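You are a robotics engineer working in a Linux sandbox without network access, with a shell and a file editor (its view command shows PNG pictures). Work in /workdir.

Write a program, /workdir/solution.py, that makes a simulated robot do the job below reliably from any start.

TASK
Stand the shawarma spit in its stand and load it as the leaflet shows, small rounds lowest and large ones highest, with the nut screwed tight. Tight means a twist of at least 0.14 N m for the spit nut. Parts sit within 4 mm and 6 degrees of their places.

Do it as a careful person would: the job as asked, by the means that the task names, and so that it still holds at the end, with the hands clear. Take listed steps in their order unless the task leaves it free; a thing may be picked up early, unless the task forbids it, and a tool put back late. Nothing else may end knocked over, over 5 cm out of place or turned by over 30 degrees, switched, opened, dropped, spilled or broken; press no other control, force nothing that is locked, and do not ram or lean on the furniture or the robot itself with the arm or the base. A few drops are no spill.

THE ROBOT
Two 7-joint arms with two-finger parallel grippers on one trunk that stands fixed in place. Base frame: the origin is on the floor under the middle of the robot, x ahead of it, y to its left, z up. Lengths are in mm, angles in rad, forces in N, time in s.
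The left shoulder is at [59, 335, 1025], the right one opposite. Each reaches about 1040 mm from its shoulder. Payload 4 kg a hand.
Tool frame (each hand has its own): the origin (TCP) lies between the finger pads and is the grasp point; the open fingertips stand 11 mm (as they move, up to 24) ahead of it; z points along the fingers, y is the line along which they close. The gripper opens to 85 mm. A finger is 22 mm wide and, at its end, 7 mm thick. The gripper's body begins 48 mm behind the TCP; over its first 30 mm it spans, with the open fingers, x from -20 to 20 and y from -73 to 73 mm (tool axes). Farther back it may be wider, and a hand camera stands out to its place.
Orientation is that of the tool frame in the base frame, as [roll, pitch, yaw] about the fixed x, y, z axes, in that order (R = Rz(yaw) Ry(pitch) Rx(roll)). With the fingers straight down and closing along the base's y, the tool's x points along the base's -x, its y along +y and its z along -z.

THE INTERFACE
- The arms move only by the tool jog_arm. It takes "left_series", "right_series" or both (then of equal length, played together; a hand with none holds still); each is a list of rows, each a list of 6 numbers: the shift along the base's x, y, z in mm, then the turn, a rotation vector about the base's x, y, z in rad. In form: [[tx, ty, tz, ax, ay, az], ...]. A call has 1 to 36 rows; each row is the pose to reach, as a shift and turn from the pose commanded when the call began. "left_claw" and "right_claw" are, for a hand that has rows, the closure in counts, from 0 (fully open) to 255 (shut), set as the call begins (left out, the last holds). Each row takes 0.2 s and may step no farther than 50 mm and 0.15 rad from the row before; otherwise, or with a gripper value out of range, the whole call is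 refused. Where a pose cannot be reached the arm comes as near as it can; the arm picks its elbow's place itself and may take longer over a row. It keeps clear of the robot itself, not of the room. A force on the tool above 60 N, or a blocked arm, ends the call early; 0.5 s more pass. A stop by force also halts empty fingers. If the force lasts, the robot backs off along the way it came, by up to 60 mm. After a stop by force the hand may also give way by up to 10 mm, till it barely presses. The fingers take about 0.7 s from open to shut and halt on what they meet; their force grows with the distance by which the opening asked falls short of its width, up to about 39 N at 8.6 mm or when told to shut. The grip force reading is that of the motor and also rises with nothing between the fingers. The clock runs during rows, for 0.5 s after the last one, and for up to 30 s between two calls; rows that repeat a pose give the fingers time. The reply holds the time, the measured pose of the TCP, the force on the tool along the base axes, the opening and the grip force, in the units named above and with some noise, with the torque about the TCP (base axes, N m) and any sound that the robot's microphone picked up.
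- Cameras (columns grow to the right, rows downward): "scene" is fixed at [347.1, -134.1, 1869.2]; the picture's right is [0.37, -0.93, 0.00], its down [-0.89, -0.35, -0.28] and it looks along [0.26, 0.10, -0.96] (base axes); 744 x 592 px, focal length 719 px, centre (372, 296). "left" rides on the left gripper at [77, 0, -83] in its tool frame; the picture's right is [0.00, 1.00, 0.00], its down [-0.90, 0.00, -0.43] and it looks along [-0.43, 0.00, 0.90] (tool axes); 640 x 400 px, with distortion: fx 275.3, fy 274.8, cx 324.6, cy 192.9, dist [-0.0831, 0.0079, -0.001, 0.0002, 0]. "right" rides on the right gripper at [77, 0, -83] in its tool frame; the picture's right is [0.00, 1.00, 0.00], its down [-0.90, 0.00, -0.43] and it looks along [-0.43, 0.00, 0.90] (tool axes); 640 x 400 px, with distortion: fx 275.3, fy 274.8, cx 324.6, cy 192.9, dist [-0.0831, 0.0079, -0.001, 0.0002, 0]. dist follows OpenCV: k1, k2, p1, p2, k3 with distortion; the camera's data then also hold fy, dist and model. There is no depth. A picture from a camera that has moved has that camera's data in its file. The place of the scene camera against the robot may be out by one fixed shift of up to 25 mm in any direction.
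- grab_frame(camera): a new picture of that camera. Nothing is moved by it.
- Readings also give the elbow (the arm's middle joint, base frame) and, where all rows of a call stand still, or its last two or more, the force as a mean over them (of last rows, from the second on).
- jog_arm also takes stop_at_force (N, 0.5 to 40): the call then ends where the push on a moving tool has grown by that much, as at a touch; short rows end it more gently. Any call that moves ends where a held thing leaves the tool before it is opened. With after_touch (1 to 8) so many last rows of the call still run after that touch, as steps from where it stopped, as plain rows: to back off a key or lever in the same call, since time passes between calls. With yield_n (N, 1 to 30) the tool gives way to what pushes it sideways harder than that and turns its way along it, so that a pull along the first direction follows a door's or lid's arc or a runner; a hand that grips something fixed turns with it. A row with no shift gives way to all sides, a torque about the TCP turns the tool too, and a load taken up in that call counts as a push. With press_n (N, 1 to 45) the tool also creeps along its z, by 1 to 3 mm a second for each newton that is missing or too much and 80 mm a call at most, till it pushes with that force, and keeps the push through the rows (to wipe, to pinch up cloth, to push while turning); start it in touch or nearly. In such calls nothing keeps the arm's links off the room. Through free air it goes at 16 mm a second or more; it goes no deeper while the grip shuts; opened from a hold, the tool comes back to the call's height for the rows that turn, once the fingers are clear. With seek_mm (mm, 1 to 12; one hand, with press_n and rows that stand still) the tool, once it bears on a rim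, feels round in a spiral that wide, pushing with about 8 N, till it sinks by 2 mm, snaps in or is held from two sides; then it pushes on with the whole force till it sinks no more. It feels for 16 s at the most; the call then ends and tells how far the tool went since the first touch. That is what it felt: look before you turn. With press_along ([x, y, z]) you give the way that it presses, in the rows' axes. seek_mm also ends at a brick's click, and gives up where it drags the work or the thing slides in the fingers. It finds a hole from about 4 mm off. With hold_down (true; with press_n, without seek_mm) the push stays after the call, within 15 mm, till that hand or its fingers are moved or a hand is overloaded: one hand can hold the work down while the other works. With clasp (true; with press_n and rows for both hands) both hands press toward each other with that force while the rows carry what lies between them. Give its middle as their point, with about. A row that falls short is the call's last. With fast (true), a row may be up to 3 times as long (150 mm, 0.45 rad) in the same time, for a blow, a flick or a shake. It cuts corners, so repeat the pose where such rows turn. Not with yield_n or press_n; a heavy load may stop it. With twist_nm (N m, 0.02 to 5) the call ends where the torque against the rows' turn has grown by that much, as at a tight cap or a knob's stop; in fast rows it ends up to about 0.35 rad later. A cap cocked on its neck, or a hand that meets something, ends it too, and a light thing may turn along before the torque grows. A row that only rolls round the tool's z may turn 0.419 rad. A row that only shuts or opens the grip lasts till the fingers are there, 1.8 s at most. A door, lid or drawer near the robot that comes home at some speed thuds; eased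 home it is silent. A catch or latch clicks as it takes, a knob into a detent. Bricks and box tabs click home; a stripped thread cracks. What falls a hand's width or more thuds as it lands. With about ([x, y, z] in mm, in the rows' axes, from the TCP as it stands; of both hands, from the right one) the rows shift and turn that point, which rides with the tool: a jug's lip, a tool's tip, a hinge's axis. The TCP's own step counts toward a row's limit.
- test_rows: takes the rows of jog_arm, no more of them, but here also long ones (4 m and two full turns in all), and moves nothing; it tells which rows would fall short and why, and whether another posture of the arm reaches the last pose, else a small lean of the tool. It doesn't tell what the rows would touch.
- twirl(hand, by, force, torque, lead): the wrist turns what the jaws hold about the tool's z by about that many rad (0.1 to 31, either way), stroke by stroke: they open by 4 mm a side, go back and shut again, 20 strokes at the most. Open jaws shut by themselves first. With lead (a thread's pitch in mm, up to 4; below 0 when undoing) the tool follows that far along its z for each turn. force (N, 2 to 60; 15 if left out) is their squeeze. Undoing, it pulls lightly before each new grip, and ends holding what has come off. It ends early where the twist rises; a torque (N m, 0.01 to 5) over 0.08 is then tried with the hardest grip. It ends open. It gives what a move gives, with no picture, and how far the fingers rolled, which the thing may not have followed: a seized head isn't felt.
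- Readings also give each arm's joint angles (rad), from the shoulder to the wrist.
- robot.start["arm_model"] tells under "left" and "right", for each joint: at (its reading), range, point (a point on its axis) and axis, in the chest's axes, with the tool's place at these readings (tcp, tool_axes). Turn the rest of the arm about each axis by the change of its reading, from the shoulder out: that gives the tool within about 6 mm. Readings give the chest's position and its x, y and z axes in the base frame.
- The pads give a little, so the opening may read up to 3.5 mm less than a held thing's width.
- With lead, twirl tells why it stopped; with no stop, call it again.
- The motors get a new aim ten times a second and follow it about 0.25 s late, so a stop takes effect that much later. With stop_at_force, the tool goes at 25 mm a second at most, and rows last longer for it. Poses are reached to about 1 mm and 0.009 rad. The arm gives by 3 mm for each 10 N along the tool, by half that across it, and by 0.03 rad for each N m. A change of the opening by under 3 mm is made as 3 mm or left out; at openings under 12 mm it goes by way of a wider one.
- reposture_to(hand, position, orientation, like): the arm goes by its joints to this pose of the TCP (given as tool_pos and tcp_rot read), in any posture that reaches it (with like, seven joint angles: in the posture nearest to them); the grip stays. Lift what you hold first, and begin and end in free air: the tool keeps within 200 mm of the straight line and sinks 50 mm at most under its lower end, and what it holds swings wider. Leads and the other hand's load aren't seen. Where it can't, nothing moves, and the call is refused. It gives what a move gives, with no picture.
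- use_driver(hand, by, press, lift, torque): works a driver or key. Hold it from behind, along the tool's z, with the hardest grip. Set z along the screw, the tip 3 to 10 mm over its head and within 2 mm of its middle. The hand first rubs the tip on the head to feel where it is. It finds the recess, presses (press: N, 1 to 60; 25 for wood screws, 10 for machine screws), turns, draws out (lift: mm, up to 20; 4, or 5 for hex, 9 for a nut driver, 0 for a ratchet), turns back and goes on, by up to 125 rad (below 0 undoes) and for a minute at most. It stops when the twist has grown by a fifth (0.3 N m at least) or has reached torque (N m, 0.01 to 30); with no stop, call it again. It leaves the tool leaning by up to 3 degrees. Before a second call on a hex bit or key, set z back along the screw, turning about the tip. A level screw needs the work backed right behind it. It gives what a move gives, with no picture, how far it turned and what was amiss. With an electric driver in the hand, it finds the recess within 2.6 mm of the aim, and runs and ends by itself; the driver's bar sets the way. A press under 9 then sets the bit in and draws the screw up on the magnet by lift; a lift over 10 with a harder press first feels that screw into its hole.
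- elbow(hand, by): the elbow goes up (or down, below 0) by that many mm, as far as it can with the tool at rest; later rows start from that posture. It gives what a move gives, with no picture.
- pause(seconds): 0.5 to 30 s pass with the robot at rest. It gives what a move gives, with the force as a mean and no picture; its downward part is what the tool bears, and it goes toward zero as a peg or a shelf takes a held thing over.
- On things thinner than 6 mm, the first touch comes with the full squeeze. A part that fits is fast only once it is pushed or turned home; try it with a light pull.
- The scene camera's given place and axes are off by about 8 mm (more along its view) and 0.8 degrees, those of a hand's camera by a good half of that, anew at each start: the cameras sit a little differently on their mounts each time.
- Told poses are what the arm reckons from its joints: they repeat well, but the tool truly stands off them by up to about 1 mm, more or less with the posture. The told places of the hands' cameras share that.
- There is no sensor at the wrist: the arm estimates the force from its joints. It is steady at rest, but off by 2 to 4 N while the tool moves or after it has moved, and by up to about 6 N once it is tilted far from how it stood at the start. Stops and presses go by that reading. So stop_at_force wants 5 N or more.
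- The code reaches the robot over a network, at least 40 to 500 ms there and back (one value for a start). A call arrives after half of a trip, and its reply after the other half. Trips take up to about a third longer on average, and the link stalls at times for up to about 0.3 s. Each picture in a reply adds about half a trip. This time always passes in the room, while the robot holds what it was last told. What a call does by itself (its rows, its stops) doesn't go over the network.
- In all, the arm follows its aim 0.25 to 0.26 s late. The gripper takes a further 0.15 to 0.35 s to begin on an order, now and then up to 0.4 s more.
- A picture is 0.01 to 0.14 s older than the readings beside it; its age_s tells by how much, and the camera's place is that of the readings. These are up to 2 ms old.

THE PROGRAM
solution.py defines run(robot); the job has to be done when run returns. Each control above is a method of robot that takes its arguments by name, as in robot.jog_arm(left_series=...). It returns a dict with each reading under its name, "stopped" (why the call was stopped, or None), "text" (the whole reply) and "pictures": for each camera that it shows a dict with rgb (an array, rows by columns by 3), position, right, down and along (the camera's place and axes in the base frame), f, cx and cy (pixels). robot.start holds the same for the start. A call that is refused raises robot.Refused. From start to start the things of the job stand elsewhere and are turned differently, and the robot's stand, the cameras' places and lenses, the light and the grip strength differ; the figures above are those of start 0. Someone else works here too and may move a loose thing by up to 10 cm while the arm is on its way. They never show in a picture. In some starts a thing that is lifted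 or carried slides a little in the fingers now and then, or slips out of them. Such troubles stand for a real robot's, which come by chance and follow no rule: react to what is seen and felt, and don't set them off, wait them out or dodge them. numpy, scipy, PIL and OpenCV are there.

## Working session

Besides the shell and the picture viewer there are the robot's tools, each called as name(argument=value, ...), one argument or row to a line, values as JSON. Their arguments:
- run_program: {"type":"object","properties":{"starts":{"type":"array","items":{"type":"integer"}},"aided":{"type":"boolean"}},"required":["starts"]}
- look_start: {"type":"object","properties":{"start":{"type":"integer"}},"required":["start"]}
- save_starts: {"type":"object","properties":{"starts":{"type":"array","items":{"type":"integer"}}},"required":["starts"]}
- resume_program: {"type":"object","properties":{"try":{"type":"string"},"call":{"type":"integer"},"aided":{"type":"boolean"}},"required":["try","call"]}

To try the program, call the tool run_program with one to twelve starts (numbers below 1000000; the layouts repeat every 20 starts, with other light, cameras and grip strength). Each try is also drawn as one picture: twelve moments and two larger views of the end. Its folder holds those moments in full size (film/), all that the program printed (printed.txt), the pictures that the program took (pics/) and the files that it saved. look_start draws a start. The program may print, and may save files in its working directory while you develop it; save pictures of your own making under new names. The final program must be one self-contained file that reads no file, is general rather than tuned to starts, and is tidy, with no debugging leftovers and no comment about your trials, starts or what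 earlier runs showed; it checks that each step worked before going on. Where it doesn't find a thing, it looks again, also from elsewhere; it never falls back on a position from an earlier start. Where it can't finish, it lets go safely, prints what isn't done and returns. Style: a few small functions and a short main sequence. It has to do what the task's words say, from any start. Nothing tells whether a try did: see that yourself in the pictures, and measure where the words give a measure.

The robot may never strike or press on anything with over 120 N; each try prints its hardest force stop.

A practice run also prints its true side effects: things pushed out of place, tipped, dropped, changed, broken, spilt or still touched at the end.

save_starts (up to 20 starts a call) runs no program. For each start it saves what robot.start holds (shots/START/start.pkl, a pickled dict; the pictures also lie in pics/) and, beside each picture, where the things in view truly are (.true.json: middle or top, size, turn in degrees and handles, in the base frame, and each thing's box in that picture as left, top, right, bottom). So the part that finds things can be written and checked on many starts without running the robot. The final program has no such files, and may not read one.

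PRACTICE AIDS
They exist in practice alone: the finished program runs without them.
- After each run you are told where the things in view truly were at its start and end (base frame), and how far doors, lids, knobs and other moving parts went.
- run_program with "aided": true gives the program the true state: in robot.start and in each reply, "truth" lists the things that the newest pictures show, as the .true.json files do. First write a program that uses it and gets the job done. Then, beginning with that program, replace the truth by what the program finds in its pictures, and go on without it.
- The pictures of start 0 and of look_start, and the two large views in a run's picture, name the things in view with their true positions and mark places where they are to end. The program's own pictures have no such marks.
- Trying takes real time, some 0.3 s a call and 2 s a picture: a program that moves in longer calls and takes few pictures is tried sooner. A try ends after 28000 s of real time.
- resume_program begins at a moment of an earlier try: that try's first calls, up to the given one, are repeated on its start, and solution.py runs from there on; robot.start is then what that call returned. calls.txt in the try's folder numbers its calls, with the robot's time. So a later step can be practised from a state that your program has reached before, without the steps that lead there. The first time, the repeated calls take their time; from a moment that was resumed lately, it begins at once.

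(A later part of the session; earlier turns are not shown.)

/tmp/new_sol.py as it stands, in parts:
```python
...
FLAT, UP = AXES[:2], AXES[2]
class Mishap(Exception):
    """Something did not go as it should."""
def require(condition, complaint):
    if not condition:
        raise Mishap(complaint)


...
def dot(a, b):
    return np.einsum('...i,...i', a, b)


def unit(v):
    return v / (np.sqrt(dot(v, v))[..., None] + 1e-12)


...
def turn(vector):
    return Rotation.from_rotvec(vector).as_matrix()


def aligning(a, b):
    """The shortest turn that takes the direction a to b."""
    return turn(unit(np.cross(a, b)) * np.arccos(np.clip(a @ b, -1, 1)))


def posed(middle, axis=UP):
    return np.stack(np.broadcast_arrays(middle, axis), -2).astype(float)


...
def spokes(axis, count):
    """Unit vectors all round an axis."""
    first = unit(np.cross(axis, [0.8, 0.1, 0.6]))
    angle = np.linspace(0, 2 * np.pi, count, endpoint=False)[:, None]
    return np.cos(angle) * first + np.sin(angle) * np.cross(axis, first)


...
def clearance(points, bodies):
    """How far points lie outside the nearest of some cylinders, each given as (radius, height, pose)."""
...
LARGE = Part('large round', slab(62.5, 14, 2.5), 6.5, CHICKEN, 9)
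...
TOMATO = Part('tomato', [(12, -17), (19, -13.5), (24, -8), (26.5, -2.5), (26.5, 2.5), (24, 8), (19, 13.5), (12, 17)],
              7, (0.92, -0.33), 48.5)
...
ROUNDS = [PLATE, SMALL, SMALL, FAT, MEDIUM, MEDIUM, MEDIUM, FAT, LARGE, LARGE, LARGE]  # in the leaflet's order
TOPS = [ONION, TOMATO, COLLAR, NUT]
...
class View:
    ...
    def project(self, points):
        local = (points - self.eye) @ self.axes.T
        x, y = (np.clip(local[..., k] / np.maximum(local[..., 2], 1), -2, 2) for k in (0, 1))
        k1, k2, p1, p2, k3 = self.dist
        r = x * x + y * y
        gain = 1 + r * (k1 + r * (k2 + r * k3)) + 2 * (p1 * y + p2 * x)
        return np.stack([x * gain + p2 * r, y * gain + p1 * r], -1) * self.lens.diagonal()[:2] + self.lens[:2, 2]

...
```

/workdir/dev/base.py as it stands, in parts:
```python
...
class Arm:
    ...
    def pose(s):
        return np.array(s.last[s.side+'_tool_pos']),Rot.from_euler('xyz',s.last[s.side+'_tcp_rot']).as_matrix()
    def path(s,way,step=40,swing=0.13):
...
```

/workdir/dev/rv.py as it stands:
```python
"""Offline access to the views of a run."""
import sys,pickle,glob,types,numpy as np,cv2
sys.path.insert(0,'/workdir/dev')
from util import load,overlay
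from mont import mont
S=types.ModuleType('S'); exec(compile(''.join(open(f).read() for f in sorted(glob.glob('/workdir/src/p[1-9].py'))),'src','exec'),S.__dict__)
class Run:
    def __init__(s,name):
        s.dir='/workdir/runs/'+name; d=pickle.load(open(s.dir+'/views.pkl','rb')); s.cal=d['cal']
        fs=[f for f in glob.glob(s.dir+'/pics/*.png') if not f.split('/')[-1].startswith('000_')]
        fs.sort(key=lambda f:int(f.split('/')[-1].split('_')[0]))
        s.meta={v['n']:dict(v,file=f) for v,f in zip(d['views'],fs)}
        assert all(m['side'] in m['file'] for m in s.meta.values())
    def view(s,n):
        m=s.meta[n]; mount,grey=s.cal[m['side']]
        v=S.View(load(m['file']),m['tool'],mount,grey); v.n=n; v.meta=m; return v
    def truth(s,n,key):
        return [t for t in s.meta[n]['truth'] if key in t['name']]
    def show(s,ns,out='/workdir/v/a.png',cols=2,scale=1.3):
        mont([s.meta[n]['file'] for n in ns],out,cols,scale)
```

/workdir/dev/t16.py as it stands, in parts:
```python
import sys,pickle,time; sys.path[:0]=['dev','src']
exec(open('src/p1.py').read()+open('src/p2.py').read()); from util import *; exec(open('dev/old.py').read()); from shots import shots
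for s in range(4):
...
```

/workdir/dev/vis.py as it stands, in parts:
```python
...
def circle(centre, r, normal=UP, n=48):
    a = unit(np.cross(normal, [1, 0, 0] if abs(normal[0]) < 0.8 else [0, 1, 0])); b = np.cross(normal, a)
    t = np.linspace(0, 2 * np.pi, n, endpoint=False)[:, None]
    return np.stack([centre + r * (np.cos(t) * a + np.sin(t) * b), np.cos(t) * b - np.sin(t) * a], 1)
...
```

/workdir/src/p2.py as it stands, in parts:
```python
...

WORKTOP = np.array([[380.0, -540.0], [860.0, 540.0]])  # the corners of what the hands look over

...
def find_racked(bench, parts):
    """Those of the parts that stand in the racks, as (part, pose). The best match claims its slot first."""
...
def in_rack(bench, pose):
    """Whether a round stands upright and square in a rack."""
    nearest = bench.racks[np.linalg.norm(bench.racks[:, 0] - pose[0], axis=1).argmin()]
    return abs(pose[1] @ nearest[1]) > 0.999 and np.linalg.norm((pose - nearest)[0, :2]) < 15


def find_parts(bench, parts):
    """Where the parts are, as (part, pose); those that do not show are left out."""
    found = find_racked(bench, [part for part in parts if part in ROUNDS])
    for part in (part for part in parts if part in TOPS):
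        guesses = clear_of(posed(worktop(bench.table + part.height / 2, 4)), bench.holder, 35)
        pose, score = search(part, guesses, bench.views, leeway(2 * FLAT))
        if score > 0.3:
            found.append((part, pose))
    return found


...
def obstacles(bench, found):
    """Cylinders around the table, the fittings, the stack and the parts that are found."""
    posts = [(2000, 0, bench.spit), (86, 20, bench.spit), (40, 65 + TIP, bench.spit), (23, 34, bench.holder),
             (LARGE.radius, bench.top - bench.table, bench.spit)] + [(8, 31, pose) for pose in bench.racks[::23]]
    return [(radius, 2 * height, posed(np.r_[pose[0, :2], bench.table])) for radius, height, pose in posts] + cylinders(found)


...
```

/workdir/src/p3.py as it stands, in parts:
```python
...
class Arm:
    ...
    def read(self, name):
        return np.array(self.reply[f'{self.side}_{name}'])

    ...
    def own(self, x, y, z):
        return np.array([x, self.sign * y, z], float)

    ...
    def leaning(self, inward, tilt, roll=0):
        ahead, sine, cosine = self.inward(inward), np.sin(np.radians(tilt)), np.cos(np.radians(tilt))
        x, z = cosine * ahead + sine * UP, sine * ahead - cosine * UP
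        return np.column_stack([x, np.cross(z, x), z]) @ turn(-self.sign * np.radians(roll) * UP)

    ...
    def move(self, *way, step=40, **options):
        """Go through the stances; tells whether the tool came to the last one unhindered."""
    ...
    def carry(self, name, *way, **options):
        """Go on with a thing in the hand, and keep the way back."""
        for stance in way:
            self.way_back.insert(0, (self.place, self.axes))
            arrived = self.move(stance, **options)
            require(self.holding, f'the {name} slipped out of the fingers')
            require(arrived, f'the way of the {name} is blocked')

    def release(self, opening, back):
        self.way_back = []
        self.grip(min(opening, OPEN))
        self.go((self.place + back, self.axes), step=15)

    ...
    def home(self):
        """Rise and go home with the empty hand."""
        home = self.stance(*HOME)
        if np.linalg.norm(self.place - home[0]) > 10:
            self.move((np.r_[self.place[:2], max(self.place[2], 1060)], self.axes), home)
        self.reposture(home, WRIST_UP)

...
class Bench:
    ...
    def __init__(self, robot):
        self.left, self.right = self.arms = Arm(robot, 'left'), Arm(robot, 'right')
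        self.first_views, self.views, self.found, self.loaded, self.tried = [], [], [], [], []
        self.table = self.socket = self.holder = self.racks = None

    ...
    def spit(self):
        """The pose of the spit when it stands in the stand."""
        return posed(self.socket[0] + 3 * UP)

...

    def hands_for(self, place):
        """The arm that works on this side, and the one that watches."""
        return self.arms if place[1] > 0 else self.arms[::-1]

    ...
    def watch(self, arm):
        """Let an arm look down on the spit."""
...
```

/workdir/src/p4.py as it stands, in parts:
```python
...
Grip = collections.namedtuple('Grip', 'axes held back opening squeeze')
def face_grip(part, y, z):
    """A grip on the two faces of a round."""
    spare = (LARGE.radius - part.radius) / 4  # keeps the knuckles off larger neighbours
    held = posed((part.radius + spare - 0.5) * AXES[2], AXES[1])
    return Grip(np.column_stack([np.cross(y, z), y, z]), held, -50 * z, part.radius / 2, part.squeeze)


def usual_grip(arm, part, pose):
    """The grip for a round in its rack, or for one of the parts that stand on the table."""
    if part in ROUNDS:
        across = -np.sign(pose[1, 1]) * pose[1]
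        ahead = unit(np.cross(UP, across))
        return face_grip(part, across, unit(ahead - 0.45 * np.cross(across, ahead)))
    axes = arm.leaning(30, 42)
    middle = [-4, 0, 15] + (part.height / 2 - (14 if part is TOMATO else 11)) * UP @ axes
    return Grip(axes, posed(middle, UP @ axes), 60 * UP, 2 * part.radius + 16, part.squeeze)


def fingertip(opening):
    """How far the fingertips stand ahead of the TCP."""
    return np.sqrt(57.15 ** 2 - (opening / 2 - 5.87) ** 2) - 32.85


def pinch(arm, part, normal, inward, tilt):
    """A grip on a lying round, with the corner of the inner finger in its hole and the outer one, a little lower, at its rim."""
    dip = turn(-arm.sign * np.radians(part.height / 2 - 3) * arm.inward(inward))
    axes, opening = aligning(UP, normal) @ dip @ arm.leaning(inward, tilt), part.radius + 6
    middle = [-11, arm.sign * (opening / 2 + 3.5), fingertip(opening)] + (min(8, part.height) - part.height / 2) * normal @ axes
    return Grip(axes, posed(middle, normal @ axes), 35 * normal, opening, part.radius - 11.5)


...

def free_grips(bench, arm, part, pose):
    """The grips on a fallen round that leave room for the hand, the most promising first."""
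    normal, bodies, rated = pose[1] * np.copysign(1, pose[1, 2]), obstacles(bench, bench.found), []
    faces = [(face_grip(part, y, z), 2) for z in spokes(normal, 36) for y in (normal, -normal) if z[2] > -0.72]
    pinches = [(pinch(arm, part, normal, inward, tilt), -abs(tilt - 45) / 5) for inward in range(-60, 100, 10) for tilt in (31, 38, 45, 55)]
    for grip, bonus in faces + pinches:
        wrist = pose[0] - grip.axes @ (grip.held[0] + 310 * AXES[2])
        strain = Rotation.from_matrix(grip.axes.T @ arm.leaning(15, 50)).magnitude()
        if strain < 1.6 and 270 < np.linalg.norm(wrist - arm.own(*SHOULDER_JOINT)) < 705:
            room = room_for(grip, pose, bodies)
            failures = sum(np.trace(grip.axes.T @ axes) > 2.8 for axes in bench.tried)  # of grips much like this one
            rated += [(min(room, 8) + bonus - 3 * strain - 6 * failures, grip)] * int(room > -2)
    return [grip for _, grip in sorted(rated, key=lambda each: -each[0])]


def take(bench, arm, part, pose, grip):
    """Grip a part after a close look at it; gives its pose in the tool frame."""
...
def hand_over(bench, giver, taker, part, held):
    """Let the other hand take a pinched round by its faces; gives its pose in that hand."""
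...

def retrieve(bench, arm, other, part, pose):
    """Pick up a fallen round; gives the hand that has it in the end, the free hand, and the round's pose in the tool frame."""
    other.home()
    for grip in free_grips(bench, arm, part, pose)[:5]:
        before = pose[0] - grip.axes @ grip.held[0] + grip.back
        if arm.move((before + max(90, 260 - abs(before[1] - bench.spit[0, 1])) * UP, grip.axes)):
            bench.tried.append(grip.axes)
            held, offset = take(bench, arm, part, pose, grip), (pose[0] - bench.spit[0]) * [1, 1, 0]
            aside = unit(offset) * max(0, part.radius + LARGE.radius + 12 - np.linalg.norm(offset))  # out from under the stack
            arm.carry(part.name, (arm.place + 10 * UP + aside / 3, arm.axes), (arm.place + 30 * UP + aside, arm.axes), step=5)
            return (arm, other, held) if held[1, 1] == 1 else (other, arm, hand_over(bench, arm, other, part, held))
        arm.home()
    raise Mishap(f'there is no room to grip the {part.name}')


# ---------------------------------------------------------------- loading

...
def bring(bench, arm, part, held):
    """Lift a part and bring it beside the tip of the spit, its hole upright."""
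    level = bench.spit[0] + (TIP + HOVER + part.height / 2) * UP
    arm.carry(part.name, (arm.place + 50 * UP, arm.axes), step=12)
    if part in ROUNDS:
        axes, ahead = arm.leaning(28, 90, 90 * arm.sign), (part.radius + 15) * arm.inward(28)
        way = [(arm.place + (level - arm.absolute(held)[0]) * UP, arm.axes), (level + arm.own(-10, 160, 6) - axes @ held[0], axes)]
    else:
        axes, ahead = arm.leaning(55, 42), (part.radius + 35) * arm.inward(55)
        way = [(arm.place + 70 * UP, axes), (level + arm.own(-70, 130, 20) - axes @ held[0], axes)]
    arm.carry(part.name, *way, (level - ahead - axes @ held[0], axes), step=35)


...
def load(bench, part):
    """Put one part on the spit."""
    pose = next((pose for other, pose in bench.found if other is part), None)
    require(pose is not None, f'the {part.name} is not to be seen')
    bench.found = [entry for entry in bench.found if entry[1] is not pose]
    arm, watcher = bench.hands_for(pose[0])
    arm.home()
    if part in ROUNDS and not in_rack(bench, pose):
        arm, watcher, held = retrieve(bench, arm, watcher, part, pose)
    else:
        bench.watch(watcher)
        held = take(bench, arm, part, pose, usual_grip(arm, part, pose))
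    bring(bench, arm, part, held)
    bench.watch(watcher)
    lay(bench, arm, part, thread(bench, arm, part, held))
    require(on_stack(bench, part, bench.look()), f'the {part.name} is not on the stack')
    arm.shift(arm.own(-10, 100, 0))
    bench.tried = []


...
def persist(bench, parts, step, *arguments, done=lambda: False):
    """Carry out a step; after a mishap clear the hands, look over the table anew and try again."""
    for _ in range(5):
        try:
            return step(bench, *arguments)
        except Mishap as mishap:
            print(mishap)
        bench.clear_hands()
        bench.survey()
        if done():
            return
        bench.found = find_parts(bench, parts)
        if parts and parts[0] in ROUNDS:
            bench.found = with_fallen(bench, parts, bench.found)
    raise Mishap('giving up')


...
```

```bash
cd /workdir; cp -r src src_bak_036; python3 - <<'E'
import re
def sub(f, a, b):
    s=open(f).read(); assert s.count(a)==1, (f, a, s.count(a)); open(f,'w').write(s.replace(a,b))
sub('src/p2.py', "WORKTOP = np.array([[380.0, -540.0], [860.0, 540.0]])", "WORKTOP = np.array([[352.0, -540.0], [860.0, 540.0]])")
sub('src/p2.py', """    found = find_racked(bench, [part for part in parts if part in ROUNDS])
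""", """    rounds = collections.Counter(part for part in parts if part in ROUNDS) - collections.Counter(part for part, _ in bench.aside)
    found = bench.aside + find_racked(bench, list(rounds.elements()))
""")
sub('src/p3.py', "self.first_views, self.views, self.found, self.loaded, self.tried = [], [], [], [], []",
 "self.first_views, self.views, self.found, self.aside, self.loaded, self.tried = [], [], [], [], [], []")
sub('src/p3.py', """    def hands_for(self, place):""", """    def claim(self, pose):
        \"\"\"Strike a part that is about to be taken off the lists of what lies about.\"\"\"
        self.found, self.aside = ([entry for entry in each if entry[1] is not pose] for each in (self.found, self.aside))

    def hands_for(self, place):""")
s=open('src/p4.py').read()
a=s.index('def usual_grip'); b=s.index('def fingertip')
s=s[:a]+'''def rack_grip(part, pose):
    """The grip on a round that stands in its rack."""
    across = -np.sign(pose[1, 1]) * pose[1]
    ahead = unit(np.cross(UP, across))
    return face_grip(part, across, unit(ahead - 0.45 * np.cross(across, ahead)))


def rim_grip(arm, part, normal, inward):
    """A grip on the rim of a small part, aslant from above."""
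    axes = aligning(UP, normal) @ arm.leaning(inward, 42)
    middle = [-4, 0, 15] + (part.height / 2 - (14 if part is TOMATO else 11)) * normal @ axes
    return Grip(axes, posed(middle, normal @ axes), 60 * UP, 2 * part.radius + 16, part.squeeze)


'''+s[b:]
open('src/p4.py','w').write(s)
sub('src/p4.py', '''def free_grips(bench, arm, part, pose):
    """The grips on a fallen round that leave room for the hand, the most promising first."""
    normal, bodies, rated = pose[1] * np.copysign(1, pose[1, 2]), obstacles(bench, bench.found), []
    faces = [(face_grip(part, y, z), 2) for z in spokes(normal, 36) for y in (normal, -normal) if z[2] > -0.72]
    pinches = [(pinch(arm, part, normal, inward, tilt), -abs(tilt - 45) / 5) for inward in range(-60, 100, 10) for tilt in (31, 38, 45, 55)]
    for grip, bonus in faces + pinches:
''', '''def all_grips(arm, part, normal):
    """The ways to grip a part that lies about, each with a bonus."""
    if part in TOPS:
        return [(rim_grip(arm, part, normal, inward), -abs(inward - 30) / 15) for inward in range(-60, 110, 15)]
    faces = [(face_grip(part, y, z), 2) for z in spokes(normal, 36) for y in (normal, -normal) if z[2] > -0.72]
    return faces + [(pinch(arm, part, normal, inward, tilt), -abs(tilt - 45) / 5)
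                    for inward in range(-60, 100, 10) for tilt in (31, 38, 45, 55)]


def free_grips(bench, arm, part, pose):
    """Those grips that the arm reaches and that leave room for the hand, the most promising first."""
    bodies, rated = obstacles(bench, bench.found), []
    for grip, bonus in all_grips(arm, part, pose[1] * np.copysign(1, pose[1, 2])):
''')
s=open('src/p4.py').read()
a=s.index('def retrieve'); b=s.index('# ---------------------------------------------------------------- loading')
s=s[:a]+'''def set_aside(bench, arm, part, pose):
    """Take a round out of its rack and lay it on the freest spot of the table, where it waits for its turn."""
    bench.claim(pose)
    held, axes = take(bench, arm, part, pose, rack_grip(part, pose)), arm.leaning(28, 65, 90 * arm.sign)
    spots = np.array([arm.own(x, y, bench.table + part.height / 2) for x in range(540, 661, 20) for y in range(260, 481, 20)])
    spot = spots[clearance(spots, obstacles(bench, bench.found)[1:]).argmax()]
    down = spot + (0.42 * part.radius + 2) * UP - axes @ held[0]  # with its far edge just above the table
    arm.carry(part.name, (arm.place + 50 * UP, arm.axes), step=12)
    arm.carry(part.name, (arm.place + 110 * UP, arm.axes), (down + 150 * UP, axes), step=35)
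    arm.carry(part.name, (down, axes), step=15)
    arm.release(26, -45 * axes[:, 2])
    bench.aside.append((part, posed(spot)))


def make_room(bench, arm, pose):
    """Set aside the racked round that stands in the hand's way to a fallen one; tells whether there was one."""
    way = pose[0] + arm.own(-70, 25, 0)
    racked = [(np.linalg.norm((at[0] - way)[:2]), part, at) for part, at in bench.found if part in ROUNDS and in_rack(bench, at)]
    distance, part, at = min(racked, key=lambda each: each[0], default=(np.inf, None, None))
    if distance < 130:
        bench.tried = []
        set_aside(bench, arm, part, at)
    return distance < 130


def pick_up(bench, arm, other, part, pose):
    """Pick up a part that lies about; gives the hand that has it in the end, the free hand, and its pose in the tool frame."""
    other.home()
    grips = free_grips(bench, arm, part, pose)
    if part in ROUNDS and (not grips or len(bench.tried) > 1):
        require(not make_room(bench, arm, pose), f'another round stood in the way to the {part.name}')
    for grip in grips[:5]:
        before = pose[0] - grip.axes @ grip.held[0] + grip.back
        if arm.move((before + max(90, 260 - abs(before[1] - bench.spit[0, 1])) * UP, grip.axes)):
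            bench.tried.append(grip.axes)
            held, offset = take(bench, arm, part, pose, grip), (pose[0] - bench.spit[0]) * [1, 1, 0]
            out = unit(offset) * max(0, part.radius + LARGE.radius + 12 - np.linalg.norm(offset))  # from under the stack
            arm.carry(part.name, (arm.place + 10 * UP + out / 3, arm.axes), (arm.place + 30 * UP + out, arm.axes), step=5)
            pinched = part in ROUNDS and held[1, 1] != 1
            return (other, arm, hand_over(bench, arm, other, part, held)) if pinched else (arm, other, held)
        arm.home()
    raise Mishap(f'there is no room to grip the {part.name}')


'''+s[b:]
open('src/p4.py','w').write(s)
sub('src/p4.py', "way = [(arm.place + 70 * UP, axes), (level + arm.own(-70, 130, 20)", "way = [(arm.place + 40 * UP, arm.axes), (level + arm.own(-70, 130, 20)")
sub('src/p4.py', """    bench.found = [entry for entry in bench.found if entry[1] is not pose]
""", """    bench.claim(pose)
""")
sub('src/p4.py', """    if part in ROUNDS and not in_rack(bench, pose):
        arm, watcher, held = retrieve(bench, arm, watcher, part, pose)
    else:
        bench.watch(watcher)
        held = take(bench, arm, part, pose, usual_grip(arm, part, pose))
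""", """    if in_rack(bench, pose):
        bench.watch(watcher)
        held = take(bench, arm, part, pose, rack_grip(part, pose))
    else:
        arm, watcher, held = pick_up(bench, arm, watcher, part, pose)
""")
sub('src/p4.py', "    for _ in range(5):\n        try:\n            return step", "    for _ in range(9):\n        try:\n            return step")
sub('src/p4.py', "if parts and parts[0] in ROUNDS:", "if parts and (parts[0] in ROUNDS or parts[0] not in dict(bench.found)):")
E
python3 - <<'E'
import sys; sys.path.insert(0,'dev')
from rv import *
r=Run('034_start114'); ns=[n for n,m in r.meta.items() if 'survey' in m['where']][:14]
from PIL import Image
import cv2
out=[]
for n in (ns[0],ns[5],ns[7],ns[12]):
    v=r.view(n); im=v.rgb.copy()
    for x in range(300,1101,50):
        for y in range(-700,701,50):
            if np.dot(np.array([x,y,740.])-v.eye,v.axes[2])<120: continue
            p=v.project(np.array([x,y,740.])); c=(255,0,0) if x==350 or abs(y)==550 else (0,255,0)
            cv2.circle(im,tuple(int(a) for a in p),2,c,-1)
    out.append(im)
Image.fromarray(np.vstack([np.hstack(out[:2]),np.hstack(out[2:])])).save('v/a.png')
E
```

```text
(no output)
```

View /workdir/v/a.png

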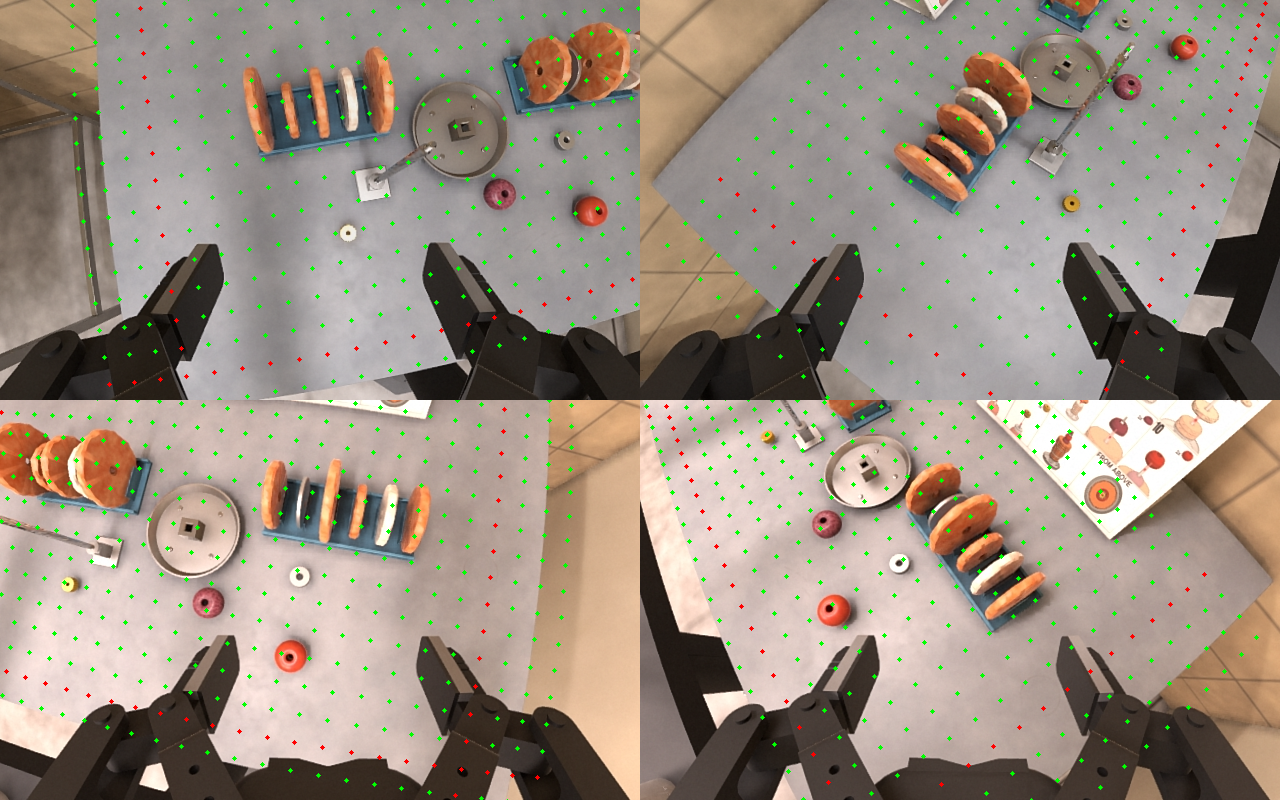

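```bash
cd /workdir && ls dev src && wc -l src/*.py && cat dev/mk.sh
```

```text
dev:
base.py
cal.pkl
cal0.pkl
cal1.pkl
cal2.pkl
cal3.pkl
cam.py
e1.py
e10.py
e11.py
e2.py
e3.py
e4.py
e5.py
e6.py
e7.py
e8.py
e9.py
f1.py
f2.py
f3.py
f4.py
f5.py
f6.py
f7.py
f8.py
f9.py
fallen1.pkl
fallen2.pkl
fallen3.pkl
fallen_data.py
ff0.pkl
ff1.pkl
final_036.py
g1.py
g2.py
g3.py
k1.py
k2.py
kin.py
mk.sh
mont.py
mounts.pkl
moves.py
n1.py
n10.py
n11.py
n12.py
n13.py
n2.py
n3.py
n4.py
n5.py
n6.py
n7.py
n8.py
n9.py
old.py
rv.py
shots.py
slides.py
t1.png
t1.py
t10.py
t11.py
t12.py
t13.py
t14.py
t15.py
t16.py
t17.py
t18.py
t19.py
t2.py
t20.py
t21.py
t22.py
t23.py
t3.py
t4.py
t5.py
t6.py
t7.py
t8.py
t9.py
util.py
vis.py

src:
dbg.py
p1.py
p2.py
p3.py
p4.py
   68 src/dbg.py
  369 src/p1.py
  179 src/p2.py
  207 src/p3.py
  374 src/p4.py
 1197 total
#!/bin/bash
cd /workdir
if [ "$1" = final ]; then cat src/p[1-9].py > solution.py; else cat src/p[1-9].py src/dbg.py $2 > solution.py; fi
python3 -m py_compile solution.py && python3 -m pyflakes solution.py 2>/dev/null; wc -l solution.py
```

```bash
cd /workdir && cat src/p4.py
```

```text
# ---------------------------------------------------------------- the spit

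TWISTS = (0, 3, 6, 9, 6, 3, 0, -3, -6, -9, -6, -3, 0, 4, 8, 12, 15, 10, 5, 0, -4, -8, -12, -15)


def take_spit(bench, arm, spit):
    """Grip the spit low on its shaft after a close look; gives its pose in the tool frame."""
    axes = arm.leaning(25, 55)
    before = spit[0] + 73 * UP - 70 * axes[:, 2]
    arm.opening = OPEN
    arm.go((np.r_[before[:2], arm.place[2]], axes), (before, axes))
    views = bench.look()
    spit = find('spit', SHAFT, around(spit, (30, 30, 0), 2), views, leeway(FLAT, 0.005 * FLAT))
    bench.socket = fit(SOCKET, bench.socket, views, leeway(FLAT, 0.01 * FLAT))
    arm.go((spit[0] + 73 * spit[1] - 8 * axes[:, 2], axes), step=10, stop_at_force=10)
    arm.grip(0)
    return arm.relative(spit)


def insert_spit(arm, held, seat):
    """Lower the square foot into the socket; where it stays on the rim, turn it to and fro."""
    axes = arm.axes
    arm.settle(seat + 36 * UP - axes @ held[0], axes)
    arm.shift(-45 * UP, step=4, stop_at_force=8)
    for angle in TWISTS:
        if arm.absolute(held)[0, 2] < seat[2] + 15:
            break
        turned = turn(np.radians(angle) * UP) @ axes
        stance = np.r_[(seat - turned @ held[0])[:2], arm.place[2]], turned
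        arm.move(stance, stance, stance, press_n=8, press_along=[0, 0, -1])
    arm.shift(-20 * UP, step=4, stop_at_force=10)
    require(arm.absolute(held)[0, 2] < seat[2] + 15, 'the spit does not go into the stand')


def stand_spit(bench):
    spit = find_spit(bench, np.array([bench.holder[0] + 33 * UP, bench.spit[0]]))
    if np.linalg.norm(spit[0] - bench.socket[0]) > 15:
        arm, watcher = bench.hands_for(spit[0])
        aside = watcher.stance((560, 200, 1000), 35, 70)
        watcher.go(aside, (bench.socket[0] + watcher.own(-80, 100, 126), watcher.leaning(50, 70)))
        held = take_spit(bench, arm, spit)
        arm.carry('spit', (arm.place + 55 * UP, arm.axes), step=10)
        held, seat = find_held_spit(bench, arm, watcher, held), bench.spit[0]
        twist = np.arctan2(np.cross(bench.holder[1], bench.socket[1])[2], bench.holder[1] @ bench.socket[1])
        axes = turn(((twist + np.pi / 4) % (np.pi / 2) - np.pi / 4) * UP) @ arm.axes
        over = seat + 50 * UP - axes @ held[0]
        arm.carry('spit', (np.r_[arm.place[:2], over[2]], arm.axes), (over, axes), step=10, stop_at_force=10)
        insert_spit(arm, find_held_spit(bench, arm, watcher, held), seat)
        arm.release(40, -60 * arm.axes[:, 2])
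        find('spit in the stand', SHAFT, around(bench.spit, (1, 1, 0), 1), bench.look(), leeway(0.5 * FLAT, 0.005 * FLAT))
        watcher.go(aside)
    for each in bench.arms:
        each.home()


# ---------------------------------------------------------------- taking

# The tool's axes, the part's pose in the tool frame, the way out to a place for a close look, and the two openings.
Grip = collections.namedtuple('Grip', 'axes held back opening squeeze')


def face_grip(part, y, z):
    """A grip on the two faces of a round."""
    spare = (LARGE.radius - part.radius) / 4  # keeps the knuckles off larger neighbours
    held = posed((part.radius + spare - 0.5) * AXES[2], AXES[1])
    return Grip(np.column_stack([np.cross(y, z), y, z]), held, -50 * z, part.radius / 2, part.squeeze)


def rack_grip(part, pose):
    """The grip on a round that stands in its rack."""
    across = -np.sign(pose[1, 1]) * pose[1]
    ahead = unit(np.cross(UP, across))
    return face_grip(part, across, unit(ahead - 0.45 * np.cross(across, ahead)))


def rim_grip(arm, part, normal, inward):
    """A grip on the rim of a small part, aslant from above."""
    axes = aligning(UP, normal) @ arm.leaning(inward, 42)
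    middle = [-4, 0, 15] + (part.height / 2 - (14 if part is TOMATO else 11)) * normal @ axes
    return Grip(axes, posed(middle, normal @ axes), 60 * UP, 2 * part.radius + 16, part.squeeze)


def fingertip(opening):
    """How far the fingertips stand ahead of the TCP."""
    return np.sqrt(57.15 ** 2 - (opening / 2 - 5.87) ** 2) - 32.85


def pinch(arm, part, normal, inward, tilt):
    """A grip on a lying round, with the corner of the inner finger in its hole and the outer one, a little lower, at its rim."""
    dip = turn(-arm.sign * np.radians(part.height / 2 - 3) * arm.inward(inward))
    axes, opening = aligning(UP, normal) @ dip @ arm.leaning(inward, tilt), part.radius + 6
    middle = [-11, arm.sign * (opening / 2 + 3.5), fingertip(opening)] + (min(8, part.height) - part.height / 2) * normal @ axes
    return Grip(axes, posed(middle, normal @ axes), 35 * normal, opening, part.radius - 11.5)


def room_for(grip, pose, bodies):
    """How much room the hand and the wrist have on their way to a grip; the fingers may nudge things by 4 mm."""
    half, tip = grip.opening / 2, fingertip(grip.opening)
    finger = np.r_[grid((-11, half, tip - 22), (11, half + 7, tip), 7.33), grid((-11, half, -44), (11, half + 11, 0), 11)]
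    points = np.r_[finger, finger * [1, -1, 1], grid((-16, -half - 30, -72), (16, half + 30, -50), 11),
                   grid((-50, -39, -120), (95, 39, -80), 13), grid((-45, -45, -330), (45, 45, -150), 30)]
    way = np.array([0 * UP, grip.back / 2, grip.back, grip.back + 30 * UP, grip.back + 90 * UP])
    return (clearance(pose[0] + way[:, None] + (points - grip.held[0]) @ grip.axes.T, bodies) + 4 * (points[:, 2] > -45)).min()


def all_grips(arm, part, normal):
    """The ways to grip a part that lies about, each with a bonus."""
    if part in TOPS:
        return [(rim_grip(arm, part, normal, inward), -abs(inward - 30) / 15) for inward in range(-60, 110, 15)]
    faces = [(face_grip(part, y, z), 2) for z in spokes(normal, 36) for y in (normal, -normal) if z[2] > -0.72]
    return faces + [(pinch(arm, part, normal, inward, tilt), -abs(tilt - 45) / 5)
                    for inward in range(-60, 100, 10) for tilt in (31, 38, 45, 55)]


def free_grips(bench, arm, part, pose):
    """Those grips that the arm reaches and that leave room for the hand, the most promising first."""
    bodies, rated = obstacles(bench, bench.found), []
    for grip, bonus in all_grips(arm, part, pose[1] * np.copysign(1, pose[1, 2])):
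        wrist = pose[0] - grip.axes @ (grip.held[0] + 310 * AXES[2])
        strain = Rotation.from_matrix(grip.axes.T @ arm.leaning(15, 50)).magnitude()
        if strain < 1.6 and 270 < np.linalg.norm(wrist - arm.own(*SHOULDER_JOINT)) < 705:
            room = room_for(grip, pose, bodies)
            failures = sum(np.trace(grip.axes.T @ axes) > 2.8 for axes in bench.tried)  # of grips much like this one
            rated += [(min(room, 8) + bonus - 3 * strain - 6 * failures, grip)] * int(room > -2)
    return [grip for _, grip in sorted(rated, key=lambda each: -each[0])]


def take(bench, arm, part, pose, grip):
    """Grip a part after a close look at it; gives its pose in the tool frame."""
    arm.opening = grip.opening
    for _ in range(3):
        before = pose[0] - grip.axes @ grip.held[0] + grip.back
        arm.go((before + 90 * UP, grip.axes))
        arm.go((before, grip.axes), step=15, stop_at_force=15)
        expected, pose = pose, find_again(bench, arm, part, pose)
        if part in ROUNDS or np.linalg.norm(pose[0] - expected[0]) < 10:
            break
        arm.shift(90 * UP)
    skew = aligning(expected[1], pose[1])
    place = pose[0] - skew @ grip.axes @ grip.held[0]
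    axes = grip.axes if expected[1] @ pose[1] > 0.992 else skew @ grip.axes  # a slight skew straightens in the grip
    arm.settle(place + skew @ grip.back, axes, stop_at_force=15)
    arm.move((place, axes), step=8, stop_at_force=8)
    require(np.linalg.norm(arm.place - place) < 4, f'the way to the {part.name} is blocked')
    arm.grip(grip.squeeze)
    require(arm.holding, f'the fingers missed the {part.name}')
    held = grip.held.copy()
    held[0, ::2] = arm.relative(pose)[0, ::2]
    return held


def hand_over(bench, giver, taker, part, held):
    """Let the other hand take a pinched round by its faces; gives its pose in that hand."""
    way = [(giver.place + 110 * UP, giver.axes)]
    for outward, inward in (150, 25), (-110, 50):
        axes = pinch(giver, part, UP, inward, np.degrees(np.arccos(abs(held[1, 2])))).axes
        way.append((bench.spit[0] + giver.own(30, outward, TIP + 55) - axes @ held[0], axes))
    giver.carry(part.name, *way, step=20)
    _, y, z = taker.leaning(35, 90, 90 * taker.sign).T
    held = take(bench, taker, part, giver.absolute(held), face_grip(part, y, z)._replace(opening=40))
    giver.release(giver.read('gripper_width') + 5, 50 * UP)
    giver.home()
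    taker.way_back = [(np.r_[taker.place[:2], bench.table + 100], taker.axes)]
    return held


def set_aside(bench, arm, part, pose):
    """Take a round out of its rack and lay it on the freest spot of the table, where it waits for its turn."""
    bench.claim(pose)
    held, axes = take(bench, arm, part, pose, rack_grip(part, pose)), arm.leaning(28, 65, 90 * arm.sign)
    spots = np.array([arm.own(x, y, bench.table + part.height / 2) for x in range(540, 661, 20) for y in range(260, 481, 20)])
    spot = spots[clearance(spots, obstacles(bench, bench.found)[1:]).argmax()]
    down = spot + (0.42 * part.radius + 2) * UP - axes @ held[0]  # with its far edge just above the table
    arm.carry(part.name, (arm.place + 50 * UP, arm.axes), step=12)
    arm.carry(part.name, (arm.place + 110 * UP, arm.axes), (down + 150 * UP, axes), step=35)
    arm.carry(part.name, (down, axes), step=15)
    arm.release(26, -45 * axes[:, 2])
    bench.aside.append((part, posed(spot)))


def make_room(bench, arm, pose):
    """Set aside the racked round that stands in the hand's way to a fallen one; tells whether there was one."""
    way = pose[0] + arm.own(-70, 25, 0)
    racked = [(np.linalg.norm((at[0] - way)[:2]), part, at) for part, at in bench.found if part in ROUNDS and in_rack(bench, at)]
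    distance, part, at = min(racked, key=lambda each: each[0], default=(np.inf, None, None))
    if distance < 130:
        bench.tried = []
        set_aside(bench, arm, part, at)
    return distance < 130


def pick_up(bench, arm, other, part, pose):
    """Pick up a part that lies about; gives the hand that has it in the end, the free hand, and its pose in the tool frame."""
    other.home()
    grips = free_grips(bench, arm, part, pose)
    if part in ROUNDS and (not grips or len(bench.tried) > 1):
        require(not make_room(bench, arm, pose), f'another round stood in the way to the {part.name}')
    for grip in grips[:5]:
        before = pose[0] - grip.axes @ grip.held[0] + grip.back
        if arm.move((before + max(90, 260 - abs(before[1] - bench.spit[0, 1])) * UP, grip.axes)):
            bench.tried.append(grip.axes)
            held, offset = take(bench, arm, part, pose, grip), (pose[0] - bench.spit[0]) * [1, 1, 0]
            out = unit(offset) * max(0, part.radius + LARGE.radius + 12 - np.linalg.norm(offset))  # from under the stack
            arm.carry(part.name, (arm.place + 10 * UP + out / 3, arm.axes), (arm.place + 30 * UP + out, arm.axes), step=5)
            pinched = part in ROUNDS and held[1, 1] != 1
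            return (other, arm, hand_over(bench, arm, other, part, held)) if pinched else (arm, other, held)
        arm.home()
    raise Mishap(f'there is no room to grip the {part.name}')


# ---------------------------------------------------------------- loading

HOVER = 12


def bring(bench, arm, part, held):
    """Lift a part and bring it beside the tip of the spit, its hole upright."""
    level = bench.spit[0] + (TIP + HOVER + part.height / 2) * UP
    arm.carry(part.name, (arm.place + 50 * UP, arm.axes), step=12)
    if part in ROUNDS:
        axes, ahead = arm.leaning(28, 90, 90 * arm.sign), (part.radius + 15) * arm.inward(28)
        way = [(arm.place + (level - arm.absolute(held)[0]) * UP, arm.axes), (level + arm.own(-10, 160, 6) - axes @ held[0], axes)]
    else:
        axes, ahead = arm.leaning(55, 42), (part.radius + 35) * arm.inward(55)
        way = [(arm.place + 40 * UP, arm.axes), (level + arm.own(-70, 130, 20) - axes @ held[0], axes)]
    arm.carry(part.name, *way, (level - ahead - axes @ held[0], axes), step=35)


def thread(bench, arm, part, held):
    """Set the hole of a held part over the tip of the spit and lower it on; gives its pose in the tool frame."""
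    beside, axes, tip = arm.place, arm.axes, bench.spit[0] + TIP * UP
    depth = 17 if part is NUT else min(34, tip[2] - bench.top + 1)
    for misses in range(16):
        held = find_held(bench, arm, part, held)
        axis = axes @ held[1] * np.sign(axes[2] @ held[1])
        if axis[2] < 0.98:
            axes = turn(np.cross(axis, UP)) @ axes
        aim = tip + part.hole / 4 * np.sqrt(misses) * heading(137.5 * misses)
        over = aim + (HOVER + part.height / 2) * UP - axes @ held[0]
        arm.go((np.r_[arm.place[:2], over[2]], axes))
        arm.settle(over, axes)
        arm.shift(-(HOVER + depth) * UP, step=4, stop_at_force=7)
        if not arm.holding or over[2] - HOVER - arm.place[2] > (4 if part is NUT else depth - 7):
            return held
        if part is NUT and not arm.shift(8 * UP, step=1.5, stop_at_force=9):  # once on the thread it withstands a pull
            return held
        arm.go((over, axes), (np.r_[beside[:2], over[2]], axes), step=15)
    raise Mishap(f'the {part.name} does not go onto the spit')


def lay(bench, arm, part, held):
    """Lower a threaded part as far as the fingers fit, let it go and draw the hand back."""
    if part in ROUNDS:
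        height = max(bench.table + 105, bench.top + part.height / 2 + 24)
        opening, back = max(2 * (height - bench.top - 16), part.height + 10), -45 * arm.axes[:, 2]
    else:
        height = bench.top + part.height / 2 + (8 if part is NUT else 1)
        opening, back = 2 * part.radius + 16, 40 * UP - 50 * arm.inward(55)
    arm.shift((height - arm.absolute(held)[0, 2]) * UP, step=5, stop_at_force=15 if part in ROUNDS else 7)
    arm.release(opening, back)


def load(bench, part):
    """Put one part on the spit."""
    pose = next((pose for other, pose in bench.found if other is part), None)
    require(pose is not None, f'the {part.name} is not to be seen')
    bench.claim(pose)
    arm, watcher = bench.hands_for(pose[0])
    arm.home()
    if in_rack(bench, pose):
        bench.watch(watcher)
        held = take(bench, arm, part, pose, rack_grip(part, pose))
    else:
        arm, watcher, held = pick_up(bench, arm, watcher, part, pose)
    bring(bench, arm, part, held)
    bench.watch(watcher)
    lay(bench, arm, part, thread(bench, arm, part, held))
    require(on_stack(bench, part, bench.look()), f'the {part.name} is not on the stack')
    arm.shift(arm.own(-10, 100, 0))
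    bench.tried = []


# ---------------------------------------------------------------- the nut

STROKE = np.linspace(-28, 39.5, 11)  # inward headings of the left hand; four and a half of the nut's 24 knurls
NUT_IN_HAND = np.array([-7.5, 0, 18.8])
PITCH, TIGHT = 1, 0.14


def about_nut(arm, middle, angle):
    axes = arm.leaning(angle, 42)
    return middle - axes @ NUT_IN_HAND, axes


def knurls(arm, middle):
    """Where the nut's middle is, and the phase of its knurls."""
    view = arm.look()
    middle = find('nut', NUT, around(posed(middle), (4, 4, 0), 1), [view], leeway(0.5 * FLAT))[0]
    ring = sample(view.smooth, view.project(middle + 7 * UP + 13.2 * spokes(UP, 240))[None])[0].sum(1)
    return middle, np.angle(np.fft.rfft(ring)[24])


def stroke(arm, middle, lowest):
    """Turn the nut on by one stroke with the hardest grip and come back; gives the twist that it bore at the end."""
    arm.grip(0)
    require(arm.holding, 'the fingers missed the nut')
    heights = np.maximum(middle[2] - PITCH * (STROKE - STROKE[0]) / 360, lowest)
    arm.go(*[about_nut(arm, np.r_[middle[:2], height], angle) for height, angle in zip(heights, STROKE)][1:])
    twist = arm.read('moment')[2]
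    arm.grip(38)
    twist -= arm.read('moment')[2]
    middle[2] = heights[-1]
    arm.go(*[about_nut(arm, middle, angle) for angle in STROKE[-2::-1]])
    return twist


def tighten(bench):
    """Screw the nut down till it stays behind in the turning fingers."""
    arm, middle, lowest = bench.left, bench.spit[0] + TIP * UP, bench.spit[0, 2] + SHOULDER + NUT.height / 2
    for each in bench.arms:
        each.home()
    arm.reposture(arm.stance(*SURVEY[0]), WRIST_DOWN)
    arm.opening = 45
    arm.go(about_nut(arm, middle + 50 * UP, 28))
    middle, _ = knurls(arm, middle)
    arm.go(about_nut(arm, middle, 28), step=10, stop_at_force=10)
    arm.go(*[about_nut(arm, middle, angle) for angle in STROKE[8::-1]])
    _, phase = knurls(arm, middle)
    twists, tight = [], False
    for _ in range(60):
        twist, before = stroke(arm, middle, lowest), phase
        _, phase = knurls(arm, middle)
        twists = twists[-4:] + [twist] if np.cos(phase - before) > 0.3 else []
        tight = len(twists) == 5 and np.median(twists) > TIGHT
        if tight:
            break
    arm.release(45, 50 * UP)
    require(tight, 'the nut does not come tight')


# ---------------------------------------------------------------- the job

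def persist(bench, parts, step, *arguments, done=lambda: False):
    """Carry out a step; after a mishap clear the hands, look over the table anew and try again."""
    for _ in range(9):
        try:
            return step(bench, *arguments)
        except Mishap as mishap:
            print(mishap)
        bench.clear_hands()
        bench.survey()
        if done():
            return
        bench.found = find_parts(bench, parts)
        if parts and (parts[0] in ROUNDS or parts[0] not in dict(bench.found)):
            bench.found = with_fallen(bench, parts, bench.found)
    raise Mishap('giving up')


def run(robot):
    bench, parts = Bench(robot), ROUNDS + TOPS
    try:
        bench.get_bearings()
        bench.found = find_parts(bench, parts)
        persist(bench, parts, stand_spit)
        while parts:
            persist(bench, parts, load, parts[0], done=lambda: on_stack(bench, parts[0], bench.views))
            bench.loaded.append(parts.pop(0))
        persist(bench, parts, tighten)
    except (Mishap, robot.Refused) as mishap:
        print(mishap, '- not done:', ', '.join([part.name for part in parts] + ['tightening the nut']))
    bench.clear_hands()
```

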